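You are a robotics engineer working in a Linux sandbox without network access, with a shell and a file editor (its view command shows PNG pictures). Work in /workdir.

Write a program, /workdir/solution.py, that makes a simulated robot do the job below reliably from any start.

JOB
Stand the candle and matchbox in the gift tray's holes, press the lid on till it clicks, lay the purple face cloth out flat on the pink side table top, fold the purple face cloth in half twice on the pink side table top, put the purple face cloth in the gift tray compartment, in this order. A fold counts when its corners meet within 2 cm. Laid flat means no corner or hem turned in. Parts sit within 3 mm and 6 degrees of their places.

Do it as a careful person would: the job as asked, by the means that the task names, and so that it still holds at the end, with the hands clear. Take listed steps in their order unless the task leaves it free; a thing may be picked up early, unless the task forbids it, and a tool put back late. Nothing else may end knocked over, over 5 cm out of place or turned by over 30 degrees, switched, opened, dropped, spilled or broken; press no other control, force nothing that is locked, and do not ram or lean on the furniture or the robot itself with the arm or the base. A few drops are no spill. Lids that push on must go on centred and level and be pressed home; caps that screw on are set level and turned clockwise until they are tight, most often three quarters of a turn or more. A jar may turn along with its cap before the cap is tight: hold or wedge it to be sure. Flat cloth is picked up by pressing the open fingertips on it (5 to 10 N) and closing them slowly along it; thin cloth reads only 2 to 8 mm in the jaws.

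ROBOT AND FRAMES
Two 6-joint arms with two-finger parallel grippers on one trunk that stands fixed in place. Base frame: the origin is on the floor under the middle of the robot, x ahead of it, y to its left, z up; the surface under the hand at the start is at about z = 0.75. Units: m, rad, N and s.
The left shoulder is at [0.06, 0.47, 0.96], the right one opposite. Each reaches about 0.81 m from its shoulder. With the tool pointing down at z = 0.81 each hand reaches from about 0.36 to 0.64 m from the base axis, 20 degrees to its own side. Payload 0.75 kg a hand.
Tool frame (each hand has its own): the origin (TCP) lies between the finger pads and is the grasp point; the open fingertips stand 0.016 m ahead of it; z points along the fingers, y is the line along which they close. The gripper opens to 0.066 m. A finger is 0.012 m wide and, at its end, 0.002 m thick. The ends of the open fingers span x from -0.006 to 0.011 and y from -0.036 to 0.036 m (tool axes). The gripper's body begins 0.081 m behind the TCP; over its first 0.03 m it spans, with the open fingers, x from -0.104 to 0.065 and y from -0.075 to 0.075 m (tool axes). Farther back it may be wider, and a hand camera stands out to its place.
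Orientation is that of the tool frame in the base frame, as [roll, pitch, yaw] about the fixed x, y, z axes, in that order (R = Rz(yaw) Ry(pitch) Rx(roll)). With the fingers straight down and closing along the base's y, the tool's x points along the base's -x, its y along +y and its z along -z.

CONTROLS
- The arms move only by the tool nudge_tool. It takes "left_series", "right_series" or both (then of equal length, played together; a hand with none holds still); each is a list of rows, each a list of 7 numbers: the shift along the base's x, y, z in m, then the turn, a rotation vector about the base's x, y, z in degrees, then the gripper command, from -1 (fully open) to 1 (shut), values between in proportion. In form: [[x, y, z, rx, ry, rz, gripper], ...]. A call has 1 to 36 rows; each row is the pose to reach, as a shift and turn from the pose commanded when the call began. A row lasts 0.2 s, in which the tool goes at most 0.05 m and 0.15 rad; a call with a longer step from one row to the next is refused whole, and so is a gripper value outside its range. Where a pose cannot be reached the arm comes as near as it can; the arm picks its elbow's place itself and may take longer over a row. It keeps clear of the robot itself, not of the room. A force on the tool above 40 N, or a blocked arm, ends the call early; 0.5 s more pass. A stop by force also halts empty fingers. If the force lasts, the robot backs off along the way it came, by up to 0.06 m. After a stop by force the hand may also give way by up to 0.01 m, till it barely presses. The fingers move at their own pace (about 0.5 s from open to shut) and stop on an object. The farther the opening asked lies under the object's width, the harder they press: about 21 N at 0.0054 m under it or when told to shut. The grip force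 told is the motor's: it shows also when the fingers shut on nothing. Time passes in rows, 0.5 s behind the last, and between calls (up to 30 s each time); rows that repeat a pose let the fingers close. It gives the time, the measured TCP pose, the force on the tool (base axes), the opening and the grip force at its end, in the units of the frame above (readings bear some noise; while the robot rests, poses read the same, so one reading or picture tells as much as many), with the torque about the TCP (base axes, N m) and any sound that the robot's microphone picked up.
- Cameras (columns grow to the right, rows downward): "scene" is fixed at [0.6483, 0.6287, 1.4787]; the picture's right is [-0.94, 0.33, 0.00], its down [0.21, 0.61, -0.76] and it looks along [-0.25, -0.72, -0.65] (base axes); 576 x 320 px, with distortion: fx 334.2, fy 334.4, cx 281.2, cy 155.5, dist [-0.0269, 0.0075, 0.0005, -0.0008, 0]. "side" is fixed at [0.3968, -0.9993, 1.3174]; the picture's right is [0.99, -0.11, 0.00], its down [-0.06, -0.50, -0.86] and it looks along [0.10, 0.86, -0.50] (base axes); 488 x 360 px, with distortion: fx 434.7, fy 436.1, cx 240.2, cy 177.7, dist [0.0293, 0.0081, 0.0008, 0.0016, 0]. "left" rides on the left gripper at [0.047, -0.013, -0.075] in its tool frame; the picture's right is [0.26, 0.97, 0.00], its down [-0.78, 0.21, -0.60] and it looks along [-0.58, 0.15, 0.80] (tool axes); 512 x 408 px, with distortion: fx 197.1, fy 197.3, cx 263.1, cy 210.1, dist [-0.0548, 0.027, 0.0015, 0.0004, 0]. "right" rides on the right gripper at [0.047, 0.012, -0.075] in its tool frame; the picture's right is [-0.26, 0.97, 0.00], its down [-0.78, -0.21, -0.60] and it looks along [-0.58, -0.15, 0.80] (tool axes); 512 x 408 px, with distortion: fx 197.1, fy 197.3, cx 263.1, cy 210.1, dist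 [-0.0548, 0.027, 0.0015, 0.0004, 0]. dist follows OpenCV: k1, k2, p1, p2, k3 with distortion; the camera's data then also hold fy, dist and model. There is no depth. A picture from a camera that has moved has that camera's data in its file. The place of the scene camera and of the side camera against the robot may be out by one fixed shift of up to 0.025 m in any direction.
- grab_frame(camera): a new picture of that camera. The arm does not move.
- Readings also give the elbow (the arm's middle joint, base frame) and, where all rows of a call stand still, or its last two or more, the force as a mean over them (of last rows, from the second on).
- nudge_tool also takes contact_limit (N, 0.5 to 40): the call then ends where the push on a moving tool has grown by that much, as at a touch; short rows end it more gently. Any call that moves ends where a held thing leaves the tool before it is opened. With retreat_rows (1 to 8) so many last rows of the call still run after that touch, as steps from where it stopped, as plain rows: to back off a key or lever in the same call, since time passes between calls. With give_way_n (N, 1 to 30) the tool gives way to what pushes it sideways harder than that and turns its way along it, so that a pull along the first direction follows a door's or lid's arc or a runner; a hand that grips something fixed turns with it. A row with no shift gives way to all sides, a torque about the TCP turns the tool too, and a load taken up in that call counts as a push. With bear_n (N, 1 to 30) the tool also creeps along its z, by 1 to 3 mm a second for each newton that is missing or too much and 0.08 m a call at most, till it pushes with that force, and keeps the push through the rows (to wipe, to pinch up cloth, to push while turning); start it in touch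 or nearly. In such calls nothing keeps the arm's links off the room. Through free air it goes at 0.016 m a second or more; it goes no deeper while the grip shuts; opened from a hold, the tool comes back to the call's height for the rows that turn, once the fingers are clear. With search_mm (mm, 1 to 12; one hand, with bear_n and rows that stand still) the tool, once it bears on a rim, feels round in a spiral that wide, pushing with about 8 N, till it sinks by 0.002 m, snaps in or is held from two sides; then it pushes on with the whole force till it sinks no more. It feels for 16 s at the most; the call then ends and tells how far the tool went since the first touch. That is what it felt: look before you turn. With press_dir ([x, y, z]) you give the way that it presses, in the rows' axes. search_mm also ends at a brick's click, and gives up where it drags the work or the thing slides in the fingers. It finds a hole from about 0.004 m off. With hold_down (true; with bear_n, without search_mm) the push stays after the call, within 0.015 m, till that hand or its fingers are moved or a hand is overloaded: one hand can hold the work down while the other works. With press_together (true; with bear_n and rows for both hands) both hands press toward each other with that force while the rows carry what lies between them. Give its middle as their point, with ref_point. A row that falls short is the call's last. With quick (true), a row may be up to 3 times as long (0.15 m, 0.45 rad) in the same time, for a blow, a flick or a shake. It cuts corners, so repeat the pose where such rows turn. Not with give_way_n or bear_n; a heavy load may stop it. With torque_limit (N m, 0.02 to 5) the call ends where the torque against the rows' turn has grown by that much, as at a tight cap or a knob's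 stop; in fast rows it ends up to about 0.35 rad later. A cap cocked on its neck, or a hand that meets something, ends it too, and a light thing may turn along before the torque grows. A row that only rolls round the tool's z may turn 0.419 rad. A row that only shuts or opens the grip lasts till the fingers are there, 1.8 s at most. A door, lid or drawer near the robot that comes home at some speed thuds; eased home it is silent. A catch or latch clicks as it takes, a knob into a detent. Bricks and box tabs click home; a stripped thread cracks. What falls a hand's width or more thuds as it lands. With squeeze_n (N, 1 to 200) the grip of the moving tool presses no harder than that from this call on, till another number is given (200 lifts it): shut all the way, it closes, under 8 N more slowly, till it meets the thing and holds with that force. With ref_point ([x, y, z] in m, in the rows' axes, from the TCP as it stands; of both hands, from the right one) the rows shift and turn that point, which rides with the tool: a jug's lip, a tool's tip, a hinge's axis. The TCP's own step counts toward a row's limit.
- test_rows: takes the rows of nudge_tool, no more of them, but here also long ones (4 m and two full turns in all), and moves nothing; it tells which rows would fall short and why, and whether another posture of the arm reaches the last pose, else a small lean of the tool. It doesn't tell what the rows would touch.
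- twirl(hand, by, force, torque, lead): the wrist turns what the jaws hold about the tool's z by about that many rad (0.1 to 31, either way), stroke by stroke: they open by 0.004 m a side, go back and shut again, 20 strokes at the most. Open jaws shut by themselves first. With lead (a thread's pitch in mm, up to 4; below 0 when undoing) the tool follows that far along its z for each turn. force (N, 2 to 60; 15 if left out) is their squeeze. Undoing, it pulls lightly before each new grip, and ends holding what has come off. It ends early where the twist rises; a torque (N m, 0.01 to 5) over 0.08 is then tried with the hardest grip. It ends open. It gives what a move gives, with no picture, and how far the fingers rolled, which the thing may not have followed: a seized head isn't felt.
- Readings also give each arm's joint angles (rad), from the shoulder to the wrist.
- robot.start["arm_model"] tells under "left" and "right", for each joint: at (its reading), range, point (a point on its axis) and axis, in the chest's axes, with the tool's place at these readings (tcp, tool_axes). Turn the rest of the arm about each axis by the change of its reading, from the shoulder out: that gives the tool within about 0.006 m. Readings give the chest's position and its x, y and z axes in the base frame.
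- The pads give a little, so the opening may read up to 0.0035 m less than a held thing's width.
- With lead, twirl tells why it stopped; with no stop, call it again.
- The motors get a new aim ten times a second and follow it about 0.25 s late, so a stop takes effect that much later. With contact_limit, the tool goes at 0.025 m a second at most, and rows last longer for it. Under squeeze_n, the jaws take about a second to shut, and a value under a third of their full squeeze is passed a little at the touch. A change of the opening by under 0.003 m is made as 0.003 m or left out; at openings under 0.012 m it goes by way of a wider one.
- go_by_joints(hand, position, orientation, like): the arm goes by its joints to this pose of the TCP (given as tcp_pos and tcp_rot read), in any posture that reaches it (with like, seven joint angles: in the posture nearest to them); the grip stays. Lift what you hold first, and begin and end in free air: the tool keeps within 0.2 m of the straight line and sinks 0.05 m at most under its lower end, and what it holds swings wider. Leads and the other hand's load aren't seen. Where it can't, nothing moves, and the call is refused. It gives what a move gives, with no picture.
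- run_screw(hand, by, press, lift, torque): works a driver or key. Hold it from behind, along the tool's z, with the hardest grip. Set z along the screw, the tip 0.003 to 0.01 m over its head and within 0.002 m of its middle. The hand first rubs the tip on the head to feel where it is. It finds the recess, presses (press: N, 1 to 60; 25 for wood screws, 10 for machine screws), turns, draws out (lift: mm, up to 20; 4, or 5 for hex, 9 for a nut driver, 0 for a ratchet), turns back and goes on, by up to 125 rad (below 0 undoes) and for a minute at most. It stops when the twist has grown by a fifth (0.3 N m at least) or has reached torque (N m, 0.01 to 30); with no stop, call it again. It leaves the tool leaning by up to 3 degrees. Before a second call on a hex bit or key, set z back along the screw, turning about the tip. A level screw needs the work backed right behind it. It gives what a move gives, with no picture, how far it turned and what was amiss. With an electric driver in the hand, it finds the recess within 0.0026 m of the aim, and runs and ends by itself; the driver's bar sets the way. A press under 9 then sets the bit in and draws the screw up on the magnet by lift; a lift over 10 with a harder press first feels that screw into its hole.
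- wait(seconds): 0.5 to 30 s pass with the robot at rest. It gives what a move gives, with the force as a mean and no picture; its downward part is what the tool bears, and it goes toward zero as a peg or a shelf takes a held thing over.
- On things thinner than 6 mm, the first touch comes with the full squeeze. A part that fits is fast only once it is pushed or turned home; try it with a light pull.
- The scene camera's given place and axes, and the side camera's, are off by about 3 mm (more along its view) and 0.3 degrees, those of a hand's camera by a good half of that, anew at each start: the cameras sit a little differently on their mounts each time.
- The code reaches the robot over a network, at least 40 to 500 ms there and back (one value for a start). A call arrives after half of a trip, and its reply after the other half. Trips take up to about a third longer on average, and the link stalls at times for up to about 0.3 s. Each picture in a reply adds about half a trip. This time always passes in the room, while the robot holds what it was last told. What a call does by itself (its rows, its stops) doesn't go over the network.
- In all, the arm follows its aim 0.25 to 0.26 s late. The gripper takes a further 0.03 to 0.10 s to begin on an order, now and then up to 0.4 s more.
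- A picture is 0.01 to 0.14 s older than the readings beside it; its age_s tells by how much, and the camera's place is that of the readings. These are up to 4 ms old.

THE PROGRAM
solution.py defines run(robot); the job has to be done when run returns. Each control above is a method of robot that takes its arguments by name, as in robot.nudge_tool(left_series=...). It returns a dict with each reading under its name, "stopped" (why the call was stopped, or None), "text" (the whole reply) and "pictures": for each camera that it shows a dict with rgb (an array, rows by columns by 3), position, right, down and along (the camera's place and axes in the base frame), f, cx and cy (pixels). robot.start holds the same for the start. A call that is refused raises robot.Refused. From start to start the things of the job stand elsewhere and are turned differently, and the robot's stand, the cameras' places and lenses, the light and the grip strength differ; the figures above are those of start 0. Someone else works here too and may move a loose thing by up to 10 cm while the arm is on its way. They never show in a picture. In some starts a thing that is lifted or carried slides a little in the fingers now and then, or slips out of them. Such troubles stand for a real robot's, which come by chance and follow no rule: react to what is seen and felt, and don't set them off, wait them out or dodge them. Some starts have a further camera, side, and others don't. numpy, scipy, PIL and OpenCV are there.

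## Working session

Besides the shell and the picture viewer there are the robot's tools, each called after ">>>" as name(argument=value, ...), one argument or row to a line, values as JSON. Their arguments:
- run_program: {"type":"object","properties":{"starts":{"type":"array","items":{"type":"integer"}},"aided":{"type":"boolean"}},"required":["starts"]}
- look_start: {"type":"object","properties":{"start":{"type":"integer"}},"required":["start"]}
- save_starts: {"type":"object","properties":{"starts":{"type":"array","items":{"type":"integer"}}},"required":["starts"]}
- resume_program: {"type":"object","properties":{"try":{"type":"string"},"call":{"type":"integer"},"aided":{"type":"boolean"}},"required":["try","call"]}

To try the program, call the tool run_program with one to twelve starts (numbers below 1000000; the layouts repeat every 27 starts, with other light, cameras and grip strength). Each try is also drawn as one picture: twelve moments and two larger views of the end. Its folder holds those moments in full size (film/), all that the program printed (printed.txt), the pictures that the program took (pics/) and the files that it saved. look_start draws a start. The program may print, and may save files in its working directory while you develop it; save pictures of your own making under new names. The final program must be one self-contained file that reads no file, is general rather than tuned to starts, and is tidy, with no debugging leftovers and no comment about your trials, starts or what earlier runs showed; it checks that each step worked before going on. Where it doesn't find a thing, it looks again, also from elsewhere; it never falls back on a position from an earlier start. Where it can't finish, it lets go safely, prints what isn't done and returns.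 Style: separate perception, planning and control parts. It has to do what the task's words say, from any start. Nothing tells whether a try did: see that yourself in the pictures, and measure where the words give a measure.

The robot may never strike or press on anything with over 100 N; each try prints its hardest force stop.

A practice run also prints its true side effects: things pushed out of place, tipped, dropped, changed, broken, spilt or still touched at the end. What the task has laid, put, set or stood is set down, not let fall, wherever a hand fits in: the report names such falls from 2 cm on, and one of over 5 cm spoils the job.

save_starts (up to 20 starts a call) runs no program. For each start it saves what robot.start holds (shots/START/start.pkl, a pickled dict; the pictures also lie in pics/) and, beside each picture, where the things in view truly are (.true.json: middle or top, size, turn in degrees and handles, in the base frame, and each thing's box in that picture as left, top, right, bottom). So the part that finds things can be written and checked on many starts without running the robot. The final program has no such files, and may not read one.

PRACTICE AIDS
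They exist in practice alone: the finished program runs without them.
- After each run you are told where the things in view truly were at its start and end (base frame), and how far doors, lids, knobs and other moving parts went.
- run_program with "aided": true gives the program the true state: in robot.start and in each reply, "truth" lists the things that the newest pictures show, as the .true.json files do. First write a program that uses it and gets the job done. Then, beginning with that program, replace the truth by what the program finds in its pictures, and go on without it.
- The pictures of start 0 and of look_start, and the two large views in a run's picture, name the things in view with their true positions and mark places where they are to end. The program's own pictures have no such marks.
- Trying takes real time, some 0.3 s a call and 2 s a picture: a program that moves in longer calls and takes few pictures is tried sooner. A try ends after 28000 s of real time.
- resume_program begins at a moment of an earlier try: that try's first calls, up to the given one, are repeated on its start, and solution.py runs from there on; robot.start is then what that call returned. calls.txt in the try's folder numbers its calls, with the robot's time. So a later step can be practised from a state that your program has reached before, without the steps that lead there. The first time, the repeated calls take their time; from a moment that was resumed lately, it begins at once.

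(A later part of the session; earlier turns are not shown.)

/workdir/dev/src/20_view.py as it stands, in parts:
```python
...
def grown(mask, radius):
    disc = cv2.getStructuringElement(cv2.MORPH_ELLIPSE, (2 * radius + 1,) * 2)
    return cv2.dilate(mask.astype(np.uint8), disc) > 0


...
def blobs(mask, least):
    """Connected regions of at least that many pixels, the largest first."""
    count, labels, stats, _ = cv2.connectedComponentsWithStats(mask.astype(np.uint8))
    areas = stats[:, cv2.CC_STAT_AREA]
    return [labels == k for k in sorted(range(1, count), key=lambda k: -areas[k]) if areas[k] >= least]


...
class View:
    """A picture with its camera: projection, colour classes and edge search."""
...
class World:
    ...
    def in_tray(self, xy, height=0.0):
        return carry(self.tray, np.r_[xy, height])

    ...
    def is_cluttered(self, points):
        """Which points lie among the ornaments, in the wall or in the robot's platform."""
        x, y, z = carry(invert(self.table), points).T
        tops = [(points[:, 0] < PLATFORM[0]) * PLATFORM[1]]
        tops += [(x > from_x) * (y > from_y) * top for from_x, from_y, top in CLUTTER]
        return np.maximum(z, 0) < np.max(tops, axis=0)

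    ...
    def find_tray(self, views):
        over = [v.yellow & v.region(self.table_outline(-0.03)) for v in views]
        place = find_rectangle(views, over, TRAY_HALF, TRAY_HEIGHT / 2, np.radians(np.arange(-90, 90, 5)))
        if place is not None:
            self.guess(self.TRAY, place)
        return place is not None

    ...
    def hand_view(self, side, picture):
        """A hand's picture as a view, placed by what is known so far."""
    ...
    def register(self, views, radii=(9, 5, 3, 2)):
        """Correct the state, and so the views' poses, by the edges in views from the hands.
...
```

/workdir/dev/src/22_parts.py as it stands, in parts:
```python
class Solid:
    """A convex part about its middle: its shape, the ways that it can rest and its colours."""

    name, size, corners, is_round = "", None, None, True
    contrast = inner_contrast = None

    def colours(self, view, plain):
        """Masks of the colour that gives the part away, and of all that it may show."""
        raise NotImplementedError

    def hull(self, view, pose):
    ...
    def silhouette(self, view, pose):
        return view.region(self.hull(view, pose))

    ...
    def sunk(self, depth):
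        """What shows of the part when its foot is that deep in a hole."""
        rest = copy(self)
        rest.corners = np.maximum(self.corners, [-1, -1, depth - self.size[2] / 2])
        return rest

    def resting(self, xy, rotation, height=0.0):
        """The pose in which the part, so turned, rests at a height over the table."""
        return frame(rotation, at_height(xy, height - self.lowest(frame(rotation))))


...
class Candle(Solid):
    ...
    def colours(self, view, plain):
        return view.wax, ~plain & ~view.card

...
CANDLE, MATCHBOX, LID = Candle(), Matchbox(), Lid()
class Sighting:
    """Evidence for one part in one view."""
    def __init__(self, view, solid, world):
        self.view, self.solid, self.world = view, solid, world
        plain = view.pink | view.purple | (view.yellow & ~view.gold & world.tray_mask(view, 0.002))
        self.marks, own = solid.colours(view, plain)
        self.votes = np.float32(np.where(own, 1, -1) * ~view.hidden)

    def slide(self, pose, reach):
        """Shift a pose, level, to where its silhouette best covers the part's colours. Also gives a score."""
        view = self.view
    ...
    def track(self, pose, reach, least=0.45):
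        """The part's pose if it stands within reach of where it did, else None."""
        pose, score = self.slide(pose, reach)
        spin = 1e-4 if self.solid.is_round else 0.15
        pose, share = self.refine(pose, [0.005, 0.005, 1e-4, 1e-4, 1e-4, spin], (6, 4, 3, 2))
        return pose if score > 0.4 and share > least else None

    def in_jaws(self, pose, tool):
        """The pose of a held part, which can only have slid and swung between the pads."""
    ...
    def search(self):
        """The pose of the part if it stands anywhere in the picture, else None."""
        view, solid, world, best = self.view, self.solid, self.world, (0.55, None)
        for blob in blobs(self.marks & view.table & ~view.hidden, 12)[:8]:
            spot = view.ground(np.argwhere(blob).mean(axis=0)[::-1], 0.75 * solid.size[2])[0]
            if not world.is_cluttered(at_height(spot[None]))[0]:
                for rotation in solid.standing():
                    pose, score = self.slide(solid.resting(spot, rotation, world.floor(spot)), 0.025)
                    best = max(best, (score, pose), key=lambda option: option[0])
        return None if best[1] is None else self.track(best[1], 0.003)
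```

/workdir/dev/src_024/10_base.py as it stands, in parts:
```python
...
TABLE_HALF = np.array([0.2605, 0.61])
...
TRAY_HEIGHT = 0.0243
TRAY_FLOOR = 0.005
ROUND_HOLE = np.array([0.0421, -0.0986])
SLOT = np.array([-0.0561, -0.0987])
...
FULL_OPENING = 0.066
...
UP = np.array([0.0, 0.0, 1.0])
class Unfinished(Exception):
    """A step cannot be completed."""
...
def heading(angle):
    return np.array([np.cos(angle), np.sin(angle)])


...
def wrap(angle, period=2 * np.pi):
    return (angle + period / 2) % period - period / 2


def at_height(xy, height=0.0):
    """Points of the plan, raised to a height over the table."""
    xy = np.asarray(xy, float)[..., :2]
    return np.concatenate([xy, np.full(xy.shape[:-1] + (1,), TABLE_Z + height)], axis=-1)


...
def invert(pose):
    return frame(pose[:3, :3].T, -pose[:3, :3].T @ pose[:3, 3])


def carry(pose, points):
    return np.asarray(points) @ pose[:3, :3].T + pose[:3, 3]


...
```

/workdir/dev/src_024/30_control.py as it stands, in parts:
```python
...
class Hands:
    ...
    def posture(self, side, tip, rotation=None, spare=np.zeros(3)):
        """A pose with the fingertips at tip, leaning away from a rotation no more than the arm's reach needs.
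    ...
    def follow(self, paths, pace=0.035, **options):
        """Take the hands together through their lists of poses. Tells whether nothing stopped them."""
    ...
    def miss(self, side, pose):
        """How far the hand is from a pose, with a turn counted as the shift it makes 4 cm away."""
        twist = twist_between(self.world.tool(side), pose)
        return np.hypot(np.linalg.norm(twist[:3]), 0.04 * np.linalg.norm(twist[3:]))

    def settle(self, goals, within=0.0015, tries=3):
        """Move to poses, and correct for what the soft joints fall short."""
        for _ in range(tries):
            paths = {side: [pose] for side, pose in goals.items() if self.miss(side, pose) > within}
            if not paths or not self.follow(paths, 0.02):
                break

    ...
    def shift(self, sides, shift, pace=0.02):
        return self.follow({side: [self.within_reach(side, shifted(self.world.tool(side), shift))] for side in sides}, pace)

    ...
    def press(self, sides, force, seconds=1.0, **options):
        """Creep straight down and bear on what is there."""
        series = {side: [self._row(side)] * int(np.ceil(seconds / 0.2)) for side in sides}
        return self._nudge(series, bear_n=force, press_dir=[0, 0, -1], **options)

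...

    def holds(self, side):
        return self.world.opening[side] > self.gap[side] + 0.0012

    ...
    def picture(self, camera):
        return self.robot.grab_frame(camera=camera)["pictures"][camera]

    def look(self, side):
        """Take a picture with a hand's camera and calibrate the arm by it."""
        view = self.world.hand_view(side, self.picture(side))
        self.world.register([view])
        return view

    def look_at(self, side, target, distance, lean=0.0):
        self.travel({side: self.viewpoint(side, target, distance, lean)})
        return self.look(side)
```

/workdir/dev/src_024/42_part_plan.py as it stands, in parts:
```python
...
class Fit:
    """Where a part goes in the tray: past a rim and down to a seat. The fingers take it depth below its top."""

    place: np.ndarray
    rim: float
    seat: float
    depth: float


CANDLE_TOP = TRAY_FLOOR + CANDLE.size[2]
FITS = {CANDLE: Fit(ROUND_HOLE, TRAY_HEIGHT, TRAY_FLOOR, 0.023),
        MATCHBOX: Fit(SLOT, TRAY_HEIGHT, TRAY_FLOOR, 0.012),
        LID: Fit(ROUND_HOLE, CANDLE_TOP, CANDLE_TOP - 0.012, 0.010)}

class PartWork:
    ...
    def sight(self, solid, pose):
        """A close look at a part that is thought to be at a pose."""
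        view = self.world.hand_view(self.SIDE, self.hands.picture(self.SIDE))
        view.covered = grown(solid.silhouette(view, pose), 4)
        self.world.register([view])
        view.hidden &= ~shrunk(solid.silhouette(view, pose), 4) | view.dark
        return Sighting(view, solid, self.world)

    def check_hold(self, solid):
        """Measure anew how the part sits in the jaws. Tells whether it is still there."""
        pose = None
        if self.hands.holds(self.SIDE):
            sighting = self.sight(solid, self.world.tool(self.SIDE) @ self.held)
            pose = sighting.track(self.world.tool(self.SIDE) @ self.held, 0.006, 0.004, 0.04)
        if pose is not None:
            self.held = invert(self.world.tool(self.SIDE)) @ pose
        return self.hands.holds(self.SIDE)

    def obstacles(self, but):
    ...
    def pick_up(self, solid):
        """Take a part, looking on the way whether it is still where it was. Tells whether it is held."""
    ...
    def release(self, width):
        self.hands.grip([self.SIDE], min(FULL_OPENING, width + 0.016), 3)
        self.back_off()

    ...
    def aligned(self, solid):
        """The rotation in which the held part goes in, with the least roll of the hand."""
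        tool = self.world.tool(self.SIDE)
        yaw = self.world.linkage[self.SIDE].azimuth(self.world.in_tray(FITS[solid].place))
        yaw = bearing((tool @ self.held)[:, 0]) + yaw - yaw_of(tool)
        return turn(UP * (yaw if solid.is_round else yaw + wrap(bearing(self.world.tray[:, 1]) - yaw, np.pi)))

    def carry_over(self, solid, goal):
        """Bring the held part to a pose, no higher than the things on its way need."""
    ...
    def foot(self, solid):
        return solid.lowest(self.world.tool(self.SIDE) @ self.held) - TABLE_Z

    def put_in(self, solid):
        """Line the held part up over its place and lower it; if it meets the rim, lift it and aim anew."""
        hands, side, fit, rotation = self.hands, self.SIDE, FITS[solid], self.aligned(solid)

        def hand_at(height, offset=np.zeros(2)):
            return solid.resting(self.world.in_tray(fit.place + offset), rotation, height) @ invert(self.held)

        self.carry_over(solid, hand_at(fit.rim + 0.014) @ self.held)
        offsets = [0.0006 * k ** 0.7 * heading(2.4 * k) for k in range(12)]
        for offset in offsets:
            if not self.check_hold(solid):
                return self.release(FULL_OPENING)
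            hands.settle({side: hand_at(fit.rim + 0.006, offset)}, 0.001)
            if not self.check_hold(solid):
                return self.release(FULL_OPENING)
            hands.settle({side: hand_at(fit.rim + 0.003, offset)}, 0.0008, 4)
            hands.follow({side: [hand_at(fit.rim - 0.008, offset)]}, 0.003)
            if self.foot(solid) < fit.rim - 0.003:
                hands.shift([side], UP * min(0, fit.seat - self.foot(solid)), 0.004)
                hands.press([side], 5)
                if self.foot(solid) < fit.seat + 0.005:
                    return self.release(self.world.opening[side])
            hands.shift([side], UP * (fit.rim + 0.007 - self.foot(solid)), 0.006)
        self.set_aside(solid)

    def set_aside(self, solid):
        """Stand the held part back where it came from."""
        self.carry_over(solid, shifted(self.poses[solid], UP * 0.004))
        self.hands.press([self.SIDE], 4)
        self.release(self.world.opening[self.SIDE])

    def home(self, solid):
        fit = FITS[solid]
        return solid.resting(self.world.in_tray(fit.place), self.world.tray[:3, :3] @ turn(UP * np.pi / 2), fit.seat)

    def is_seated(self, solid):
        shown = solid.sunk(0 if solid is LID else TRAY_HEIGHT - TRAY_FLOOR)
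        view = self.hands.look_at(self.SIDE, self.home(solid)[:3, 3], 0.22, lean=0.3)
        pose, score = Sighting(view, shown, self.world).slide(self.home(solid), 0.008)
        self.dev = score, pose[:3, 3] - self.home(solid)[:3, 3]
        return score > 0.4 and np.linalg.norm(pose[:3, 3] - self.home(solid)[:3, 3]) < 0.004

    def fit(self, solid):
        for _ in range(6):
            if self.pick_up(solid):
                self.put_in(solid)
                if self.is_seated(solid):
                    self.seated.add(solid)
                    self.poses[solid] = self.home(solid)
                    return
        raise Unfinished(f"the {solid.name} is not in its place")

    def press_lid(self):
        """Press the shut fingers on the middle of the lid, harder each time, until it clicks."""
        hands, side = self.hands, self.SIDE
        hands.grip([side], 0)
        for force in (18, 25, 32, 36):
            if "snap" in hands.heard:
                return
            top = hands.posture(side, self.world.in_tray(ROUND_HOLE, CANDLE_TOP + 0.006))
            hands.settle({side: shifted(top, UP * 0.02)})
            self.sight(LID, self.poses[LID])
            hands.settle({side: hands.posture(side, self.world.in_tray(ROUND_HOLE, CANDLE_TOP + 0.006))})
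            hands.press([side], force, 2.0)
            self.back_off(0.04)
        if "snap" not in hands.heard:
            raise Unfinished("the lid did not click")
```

View /workdir/dev/m.png

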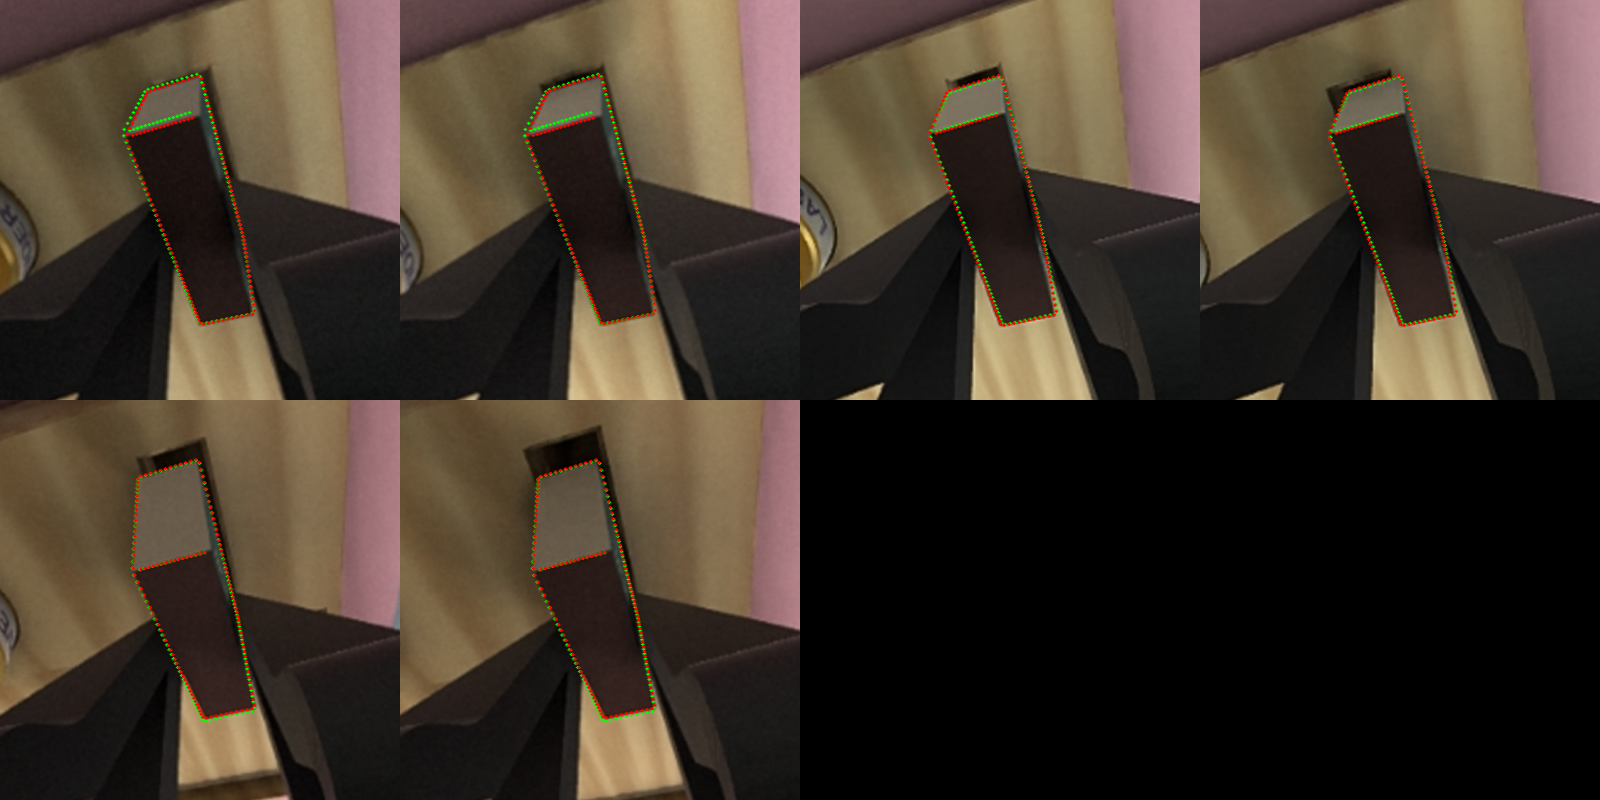

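```bash
cd /workdir && python3 - <<'EOF'
p='dev/src/22_parts.py'; s=open(p).read()
s=s.replace('''        self.view, self.solid, self.world = view, solid, world
''','''        self.view, self.solid, self.world = copy(view), solid, world
''')
s=s.replace('''        self.votes = np.float32(np.where(own, 1, -1) * ~view.hidden)
''','''        self.votes = np.float32(np.where(own, 1, -1) * ~view.hidden)
        if solid.contrast is None:
            self.view.hidden = np.zeros_like(view.hidden)
''')
s=s.replace("blobs(self.marks & view.table & ~view.hidden, 12)","blobs(self.marks & view.table & (self.votes != 0), 12)")
s=s.replace("if not world.is_cluttered(at_height(spot[None]))[0]:","if not world.is_cluttered(at_height(spot[None]))[0] and carry(invert(world.table), spot)[1] < 0.2:")
s=s.replace('''    """A convex part about its middle: its shape, the ways that it can rest and its colours."""
''','''    """A convex part about its middle: its shape and its colours. One without contrasts goes by any edge."""
''')
s=s.replace('''        return pose if score > 0.4 and share > least else None
''','''        return pose if score > 0.4 and share > least else None
''')
open(p,'w').write(s)

p='dev/src/20_view.py'; s=open(p).read()
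s+='''
    def refind_tray(self, view, overview):
        """Look anew for a tray that does not match a hand's view. Nothing changes unless it then does."""
        before = self.state.copy(), self.covariance.copy(), view.pose
        if self.find_tray([view, overview]):
            yaw = self.TRAY[2]
            self.state[yaw] = before[0][yaw] + wrap(self.state[yaw] - before[0][yaw], np.pi)
            self.register([view], (32, 24, 16, 9, 5, 3, 2))
        if not 0.6 < view.tray_match < 1:
            self.state, self.covariance, view.pose = before
'''
open(p,'w').write(s)

p='dev/src/30_control.py'; s=open(p).read()
s=s.replace('''    def look(self, side):
        """Take a picture with a hand's camera and calibrate the arm by it."""
        view = self.world.hand_view(side, self.picture(side))
        self.world.register([view])
        return view
''','''    def look(self, side, covered=None):
        """Take a picture with a hand's camera and calibrate the arm by it, but for what is covered in it."""
        view = self.world.hand_view(side, self.picture(side))
        if covered:
            view.covered = covered(view)
        self.world.register([view])
        if view.tray_match < 0.25:
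            self.world.refind_tray(view, View(self.picture("scene")))
        return view
''')
s=s.replace('''    def holds(self, side):''','''    def rest(self, side, height=0.2):
        """A pose out of the other hand's way."""
        across = 0.42 if side == "left" else -0.15
        return self.posture(side, carry(self.world.table, [0.1 - TABLE_HALF[0], across, height]))

    def holds(self, side):''')
open(p,'w').write(s)

p='dev/src/42_part_plan.py'; s=open(p).read()
s=s.replace('''        view = self.world.hand_view(self.SIDE, self.hands.picture(self.SIDE))
        view.covered = grown(solid.silhouette(view, pose), 4)
        self.world.register([view])
        view.hidden''','''        view = self.hands.look(self.SIDE, lambda view: grown(solid.silhouette(view, pose), 4))
        view.hidden''')
s=s.replace('''        pose = None
        if self.hands.holds(self.SIDE):
            sighting = self.sight(solid, self.world.tool(self.SIDE) @ self.held)
            pose = sighting.track(self.world.tool(self.SIDE) @ self.held, 0.006, 0.004, 0.04)
        if pose is not None:
            self.held = invert(self.world.tool(self.SIDE)) @ pose
        return self.hands.holds(self.SIDE)
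''','''        if self.hands.holds(self.SIDE):
            sighting = self.sight(solid, self.world.tool(self.SIDE) @ self.held)
            tool = self.world.tool(self.SIDE)
            self.held = invert(tool) @ sighting.in_jaws(tool @ self.held, tool)
        return self.hands.holds(self.SIDE)
''')
a=s.index('    def put_in(self, solid):'); b=s.index('    def set_aside')
s=s[:a]+'''    def put_in(self, solid):
        """Line the held part up over its place and lower it; if it does not go home, lift it and aim anew."""
        hands, side, fit = self.hands, self.SIDE, FITS[solid]

        def goal(height, offset=np.zeros(2)):
            return solid.resting(self.world.in_tray(fit.place + offset), self.aligned(solid), height)

        def hand_at(height, offset):
            return goal(height, offset) @ invert(self.held)

        for peck in range(12):
            offset = 0.0006 * peck ** 0.7 * heading(2.4 * peck)
            for _ in range(3):
                if hands.holds(side) and hands.miss(side, hand_at(fit.rim + 0.006, offset)) > 0.015:
                    self.carry_over(solid, goal(fit.rim + 0.014))
                    self.check_hold(solid)
            if hands.holds(side):
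                hands.settle({side: hand_at(fit.rim + 0.006, offset)}, 0.001)
            if not self.check_hold(solid):
                return self.release(FULL_OPENING)
            hands.settle({side: hand_at(fit.rim + 0.003, offset)}, 0.0008, 4)
            hands.follow({side: [hand_at(fit.rim - 0.008, offset)]}, 0.003)
            if self.foot(solid) < fit.rim - 0.003:
                hands.shift([side], UP * min(0, fit.seat - self.foot(solid)), 0.004)
                hands.press([side], 5)
                if self.is_home(solid):
                    return self.release(self.world.opening[side])
            hands.shift([side], UP * (fit.rim + 0.007 - self.foot(solid)), 0.006)
            self.check_hold(solid)
        self.set_aside(solid)

    def is_home(self, solid):
        """Whether the held part stands upright on its seat."""
        self.check_hold(FITS[solid].showing)
        upright = (self.world.tool(self.SIDE) @ self.held)[2, 2] > np.cos(0.12)
        return upright and self.foot(solid) < FITS[solid].seat + 0.005

'''+s[b:]
s=s.replace('''    """Where a part goes in the tray: past a rim and down to a seat. The fingers take it depth below its top."""

    place: np.ndarray
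''','''    """Where a part goes in the tray: past a rim and down to a seat. The fingers take it depth below its top."""

    showing: Solid
    place: np.ndarray
''')
s=s.replace('''FITS = {CANDLE: Fit(ROUND_HOLE, TRAY_HEIGHT, TRAY_FLOOR, 0.023),
        MATCHBOX: Fit(SLOT, TRAY_HEIGHT, TRAY_FLOOR, 0.012),
        LID: Fit(ROUND_HOLE,''','''FITS = {CANDLE: Fit(CANDLE.sunk(TRAY_HEIGHT - TRAY_FLOOR), ROUND_HOLE, TRAY_HEIGHT, TRAY_FLOOR, 0.023),
        MATCHBOX: Fit(MATCHBOX.sunk(TRAY_HEIGHT - TRAY_FLOOR), SLOT, TRAY_HEIGHT, TRAY_FLOOR, 0.012),
        LID: Fit(LID, ROUND_HOLE,''')
a=s.index('    def is_seated(self, solid):'); b=s.index('    def press_lid')
s=s[:a]+'''    def is_seated(self, solid):
        """Whether the part is seen in its place, from one of two points of view."""
        for distance, lean in ((0.22, 0.3), (0.17, 0.1)):
            view = self.hands.look_at(self.SIDE, self.home(solid)[:3, 3], distance, lean)
            pose = Sighting(view, FITS[solid].showing, self.world).track(self.home(solid), 0.004, 0.2)
            if pose is not None and np.linalg.norm(pose[:3, 3] - self.home(solid)[:3, 3]) < 0.0035:
                return True
        return False

    def fit(self, solid):
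        for _ in range(6):
            if self.pick_up(solid):
                self.put_in(solid)
                if self.is_seated(solid):
                    self.seated.add(solid)
                    self.poses[solid] = self.home(solid)
                    return
        raise Unfinished(f"the {solid.name} is not in its place")

'''+s[b:]
open(p,'w').write(s)
EOF
grep -n "table\b" dev/src/30_control.py | head; grep -h "heard" -r runs/024_*/trace.txt | sed -E 's/^  (#[0-9]+).*(heard.*)/\1 \2/'; sh dev/rr.sh 021 | head -70
```

```text
92:        """Poses that lead up to a height over the table, across, and down to a goal."""
150:        return self.posture(side, carry(self.world.table, [0.1 - TABLE_HALF[0], across, height]))
#91 heard: snap
    hands.heard = ''; pw.fit(solid)
    hands.heard = ''; pw.fit(solid)
#101 heard: snap
== runs/021_start27

FLAT 169 1.0 | FOLD1 0.0 [-15 4] [8 -12] | FOLD2 0.002 0.7 [-9 2 9] [-11 -18 12] [-7 10 22] 28 | SLID 29 | w9.6 | PACK 0.014 0.55 [-5 -9 11] [-3 -27 8] [2 0 25] 27 at [-1 8] | 
FLAT 290 1.0 | FOLD1 0.007 [-8 -1] [-3 -13] | FOLD2 0.008 0.5 [-7 -1 11] [-1 -1 18] [1 8 23] 12 | SLID 13 | w13.9 | PACK 0.02 0.55 [-8 -6 15] [-2 -4 21] [3 9 26] 19 at [-5 7] | 
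FLAT 413 1.0 | FOLD1 0.014 [-20 -16] [3 -11] | FOLD2 0.002 0.7 [-21 -14 6] [1 -2 10] [-8 -4 21] 25 | SLID 27 | w11.9 | PACK 0.014 0.75 [-28 -14 8] [2 0 15] [-4 0 23] 33 at [4 8] | 
FLAT 548 0.96 | FOLD1 0.0 [-11 8] [-14 -2] | FOLD2 0.008 0.5 [-9 2 10] [-3 -5 16] [2 12 22] 18 | SLID 18 | w10.7 | PACK 0.02 0.55 [-8 -3 16] [-5 -7 22] [6 11 26] 21 at [-4 12] | 
FLAT 783 1.0 | FOLD1 0.007 [-9 -2] [-3 -8] | FOLD2 0.002 0.5 [-6 -4 12] [-5 -4 18] [-2 12 24] 16 | SLID 16 | w12.2 | PACK 0.02 0.75 [-10 -4 16] [-7 0 21] [3 16 28] 24 at [2 9] | 
== runs/021_start35

FLAT 46 1.0 | FOLD1 0.014 [-1 -5] [3 -11] | FOLD2 0.002 0.5 [1 -6 9] [10 2 15] [2 11 27] 17 | SLID 16 | w11.7 | PACK 0.02 0.55 [-1 -11 14] [7 -3 21] [5 12 31] 24 at [-5 7] | 
FLAT 154 1.0 | FOLD1 0.0 [-11 -8] [0 -7] | FOLD2 0.008 0.7 [-8 -8 8] [-15 -32 9] [-17 -16 16] 35 | SLID 35 | w9.7 | PACK 0.014 0.75 [-7 -5 12] [-16 -29 13] [-13 -14 23] 33 at [2 6] | 
FLAT 574 0.98 | FOLD1 0.007 [-4 -7] [-8 -11] | FOLD2 0.002 0.5 [-3 -5 22] [-1 0 32] [-8 9 51] 15 | SLID 12 | w8.2 | PACK 0.02 0.55 [-7 -18 23] [-1 -16 26] [1 -5 40] 19 at [-11 15] | 
FLAT 722 0.97 | FOLD1 0.014 [-6 -10] [2 -14] | FOLD2 0.002 0.5 [-9 -11 11] [1 12 32] [-6 10 36] 25 | SLID 26 | w11.1 | PACK 0.014 0.75 [-11 -7 27] [5 4 34] [1 5 44] 19 at [1 20] | 
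FLAT 898 0.98 | FOLD1 0.0 [-9 0] [-9 -2] | FOLD2 0.002 0.7 [-6 0 20] [-10 -14 26] [-8 4 37] 18 | SLID 18 | w9.9 | PACK 0.02 0.75 [2 6 43] [-7 -7 45] [-2 8 52] 16 at [-5 17] | 
== runs/021_start40

FLAT 45 1.0 | FOLD1 0.007 [-6 0] [-6 -3] | FOLD2 0.008 0.7 [-1 -2 9] [1 -14 13] [1 -3 22] 14 | SLID 13 | w9. | PACK 0.014 0.75 [-3 -2 13] [0 -11 16] [8 2 26] 15 at [0 0] | 
FLAT 152 1.0 | FOLD1 0.014 [-21 -11] [5 -16] | FOLD2 0.002 0.7 [-15 -13 9] [8 -4 13] [0 -4 22] 25 | SLID 25 | w8.7 | PACK 0.014 0.55 [-13 -19 9] [5 -16 17] [7 -13 26] 23 at [-6 -1] | 
FLAT 313 1.0 | FOLD1 0.0 [-12 5] [-5 -3] | FOLD2 0.002 0.7 [-10 1 11] [-5 -14 20] [1 0 24] 16 | SLID 16 | w8.8 | PACK 0.014 0.75 [-9 -4 14] [-2 -17 16] [12 -4 28] 21 at [5 13] | 
FLAT 476 0.95 | FOLD1 0.007 [-11 0] [0 -6] | FOLD2 0.008 0.5 [-6 -2 21] [4 16 28] [-5 16 31] 21 | SLID 25 | w8.9 | PACK 0.014 0.55 [-9 -20 22] [-3 -9 32] [-3 2 45] 23 at [-4 23] | 
FLAT 891 1.0 | FOLD1 0.014 [-6 -4] [5 -6] | FOLD2 0.008 0.7 [-7 -5 5] [5 -5 15] [-4 0 23] 12 | SLID 12 | w10.8 | PACK 0.02 0.75 [-7 -5 14] [6 -5 20] [4 1 29] 13 at [0 6] | 
== runs/021_start44

FLAT 67 1.0 | FOLD1 0.014 [-4 -8] [16 -16] | FOLD2 0.008 0.5 [-1 -11 10] [9 -5 23] [-10 -2 23] 19 | SLID 19 | w9.9 | PACK 0.02 0.55 [-2 -15 11] [9 -6 26] [-8 -5 28] 17 at [0 7] | 
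FLAT 218 1.0 | FOLD1 0.0 [-15 -6] [-4 -8] | FOLD2 0.008 0.5 [-9 -6 8] [1 -7 10] [5 7 25] 19 | SLID 20 | w11. | PACK 0.014 0.75 [-8 1 14] [6 -2 14] [17 13 27] 28 at [2 11] | 
FLAT 405 1.0 | FOLD1 0.007 [-3 -3] [-3 -9] | FOLD2 0.008 0.5 [-4 -6 6] [1 -22 10] [5 7 25] 29 | SLID 28 | w7.6 | PACK 0.02 0.75 [-40 -163 8] [-39 -182 11] [-17 -148 23] 186 at [18 32] | 
FLAT 547 0.97 | FOLD1 0.014 [-11 4] [-2 -17] | FOLD2 0.002 0.5 [-5 1 26] [12 27 18] [13 15 27] 31 | SLID 44 | w11. | PACK 0.014 0.55 [-12 -10 34] [13 23 27] [21 21 32] 45 at [-2 29] | 
FLAT 860 1.0 | FOLD1 0.0 [-14 12] [11 -12] | FOLD2 0.002 0.7 [-12 10 25] [2 15 41] [-9 22 34] 24 | SLID 25 | w11.8 | PACK 0.02 0.75 [2 -2 14] [10 5 20] [2 21 28] 23 at [3 14] | 
== runs/021_start48

FLAT 70 1.0 | FOLD1 0.0 [-8 2] [-4 -6] | FOLD2 0.002 0.5 [-3 2 10] [-1 8 18] [-9 27 23] 28 | SLID 28 | w11.7 | PACK 0.014 0.75 [-2 1 14] [2 7 24] [0 27 31] 27 at [-4 9] | 
FLAT 205 1.0 | FOLD1 0.007 [-9 -4] [-2 -12] | FOLD2 0.008 0.7 [0 -5 11] [4 -9 18] [-2 5 26] 15 | SLID 15 | w10.7 | PACK 0.014 0.75 [0 -9 34] [-2 -16 48] [-9 0 59] 17 at [1 17] | 
FLAT 343 0.99 | FOLD1 0.014 [-16 -23] [14 -23] | FOLD2 0.008 0.7 [-19 -21 3] [-10 -29 3] [-15 -29 15] 33 | SLID 33 | PACK 0.02 0.75 [-14 -22 3] [-3 -25 3] [-8 -27 15] 28 at [1 231] | 
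FLAT 561 1.0 | FOLD1 0.0 [0 0] [-5 -3] | FOLD2 0.008 0.7 [2 -1 9] [1 -10 17] [3 6 28] 16 | SLID 16 | w4.2 | PACK 0.014 0.75 [1 -3 8] [-17 -202 31] [-16 -190 43] 203 at [17 97] | 
FLAT 787 0.98 | FOLD1 0.007 [-8 -11] [-1 -14] | FOLD2 0.008 0.7 [-4 -12 13] [-7 -15 21] [-4 0 27] 17 | SLID 17 | PACK 0.02 0.55 [-4 -12 13] [-7 -15 21] [-5 1 27] 17 at [0 208] | 
== runs/021_start51

FLAT 118 1.0 | FOLD1 0.0 [-4 -1] [-3 -11] | FOLD2 0.002 0.7 [3 -1 8] [5 -14 14] [3 0 28] 15 | SLID 15 | w8.3 | PACK 0.02 0.55 [9 -7 12] [8 -24 16] [10 -10 29] 25 at [-8 9] | 
FLAT 230 1.0 | FOLD1 0.007 [-7 -9] [-4 -12] | FOLD2 0.002 0.5 [-4 -8 10] [-4 -5 16] [-2 6 22] 14 | SLID 16 | w11.4 | PACK 0.014 0.55 [-10 -14 11] [-8 -11 19] [-2 5 25] 21 at [-6 1] | 
FLAT 365 1.0 | FOLD1 0.014 [-4 -4] [-5 -13] | FOLD2 0.008 0.7 [-5 -5 12] [-3 -10 19] [-4 5 30] 15 | SLID 15 | w10.5 | PACK 0.02 0.55 [-10 -11 14] [-5 -11 22] [-2 6 35] 19 at [-9 2] | 
FLAT 561 1.0 | FOLD1 0.0 [-9 2] [2 -1] | FOLD2 0.002 0.7 [-7 1 9] [0 -16 9] [3 -2 21] 18 | SLID 18 | w7.6 | PACK 0.014 0.75 [-6 -9 12] [1 -23 8] [6 -13 22] 23 at [4 12] | 
FLAT 745 0.98 | FOLD1 0.007 [-3 -11] [4 -12] | FOLD2 0.002 0.5 [-3 -12 5] [-3 -6 14] [-10 -7 22] 12 | SLID 12 | w10.7 | PACK 0.014 0.55 [-5 -18 10] [-3 -9 18] [-5 -5 24] 19 at [-6 2] | 
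FLAT 917 1.0 | FOLD1 0.014 [-2 -8] [1 -12] | FOLD2 0.002 0.7 [-1 -9 13] [4 -1 16] [-7 5 30] 15 | SLID 16 | w10.9 | PACK 0.014 0.75 [-4 -17 14] [9 -10 17] [3 -3 28] 17 at [0 7] | 
```

```bash
cd /workdir && for d in runs/021_start* runs/017_start*; do echo "$d: $(grep -B3 '^FLAT' $d/trace.txt | grep SURVEY | sed -E 's/.*\[ *//; s/\]//; s/\.//g' | awk '{n=999;f=0;r=999;l=0;for(i=1;i<8;i+=2){if($i<n)n=$i;if($i>f)f=$i;j=i+1;if($j<r)r=$j;if($j>l)l=$j}; printf "%d..%d/%d..%d  ",n,f,r,l}')"; done; pip list 2>/dev/null | head -30; cat dev/ev.py
```

```text
runs/021_start27: 33..331/46..345  30..311/43..323  42..330/55..350  42..316/25..306  40..343/10..307  
runs/021_start35: 49..343/43..333  59..360/41..344  56..328/43..326  62..343/45..327  66..340/32..314  
runs/021_start40: 18..310/29..326  26..301/38..319  30..327/39..337  40..327/35..334  31..303/29..302  
runs/021_start44: 68..361/44..338  71..381/33..339  70..349/54..335  66..357/53..350  46..334/61..344  
runs/021_start48: 24..305/13..290  25..300/37..314  42..325/20..303  35..313/39..315  30..306/44..311  
runs/021_start51: 13..302/20..319  19..297/28..308  31..317/33..315  25..323/33..337  38..354/74..385  22..299/40..320  
runs/017_start0: 26..304/30..308  28..304/41..320  24..306/29..309  32..311/45..323  29..304/34..312  
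runs/017_start13: 27..302/39..315  18..297/41..321  15..300/36..321  16..300/30..315  19..302/36..322  
runs/017_start15: 20..312/24..317  21..299/28..306  23..313/31..325  24..321/23..327  23..297/27..305  
runs/017_start17: 35..317/64..338  31..309/60..341  27..313/54..344  
runs/017_start21: 20..294/36..311  14..302/25..312  24..302/46..326  18..310/41..332  20..299/42..326  
runs/017_start22: 25..325/53..356  6..291/41..328  15..295/62..345  4..294/57..349  9..290/61..344  
runs/017_start24: 29..306/30..305  27..300/28..309  23..301/41..316  15..302/52..336  15..305/46..339  
runs/017_start25: 26..300/40..315  21..296/48..326  22..305/48..332  24..301/46..326  22..305/44..323  
runs/017_start5: 14..311/55..353  26..300/51..327  21..303/53..342  22..307/49..330  22..307/50..333  
runs/017_start6: 8..307/52..349  21..302/48..334  21..304/54..341  21..299/47..327  11..299/49..339  
runs/017_start8: 19..297/23..299  13..298/29..317  30..305/44..320  23..306/41..321  28..301/35..310  
runs/017_start9: 13..303/39..328  18..304/42..331  23..298/38..314  24..301/41..318  21..300/36..318  
"""ev.py PATTERN: force stops and moves of other things, by call"""
import sys,glob,pickle,numpy as np
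for f in sorted(glob.glob(f'/workdir/runs/{sys.argv[1]}/log.pkl')):
    log=pickle.load(open(f,'rb')); last={}; seen={}; print('==',f.split('/')[-2]); shown=0
    for i,(n,k,r) in enumerate(log):
        out=[]
        if r.get('stopped') and n=='nudge_tool' and 'left the tool' not in r['stopped']:
            out.append('STOP '+r['stopped'][:60]+' '+' '.join(f"{h[0]} {r[h+'_tcp_pos']} F{r[h+'_wrist_force']}" for h in ('left','right') if h+'_series' in k))
        for t in r.get('truth',[]) or []:
            nm=t['name']
            if 'centre' in t and any(w in nm for w in sys.argv[2].split(',')):
                c=np.array(t['centre'])
                if nm in last and np.linalg.norm(c-last[nm])>0.0035: out.append(f"{nm.split()[-1]}({seen[nm]}) {np.int32((c-last[nm])*1e3)}"); last[nm]=c
                last.setdefault(nm,c); seen[nm]=i
        if out and shown<int(sys.argv[3]): print(i,*out); shown+=1
```

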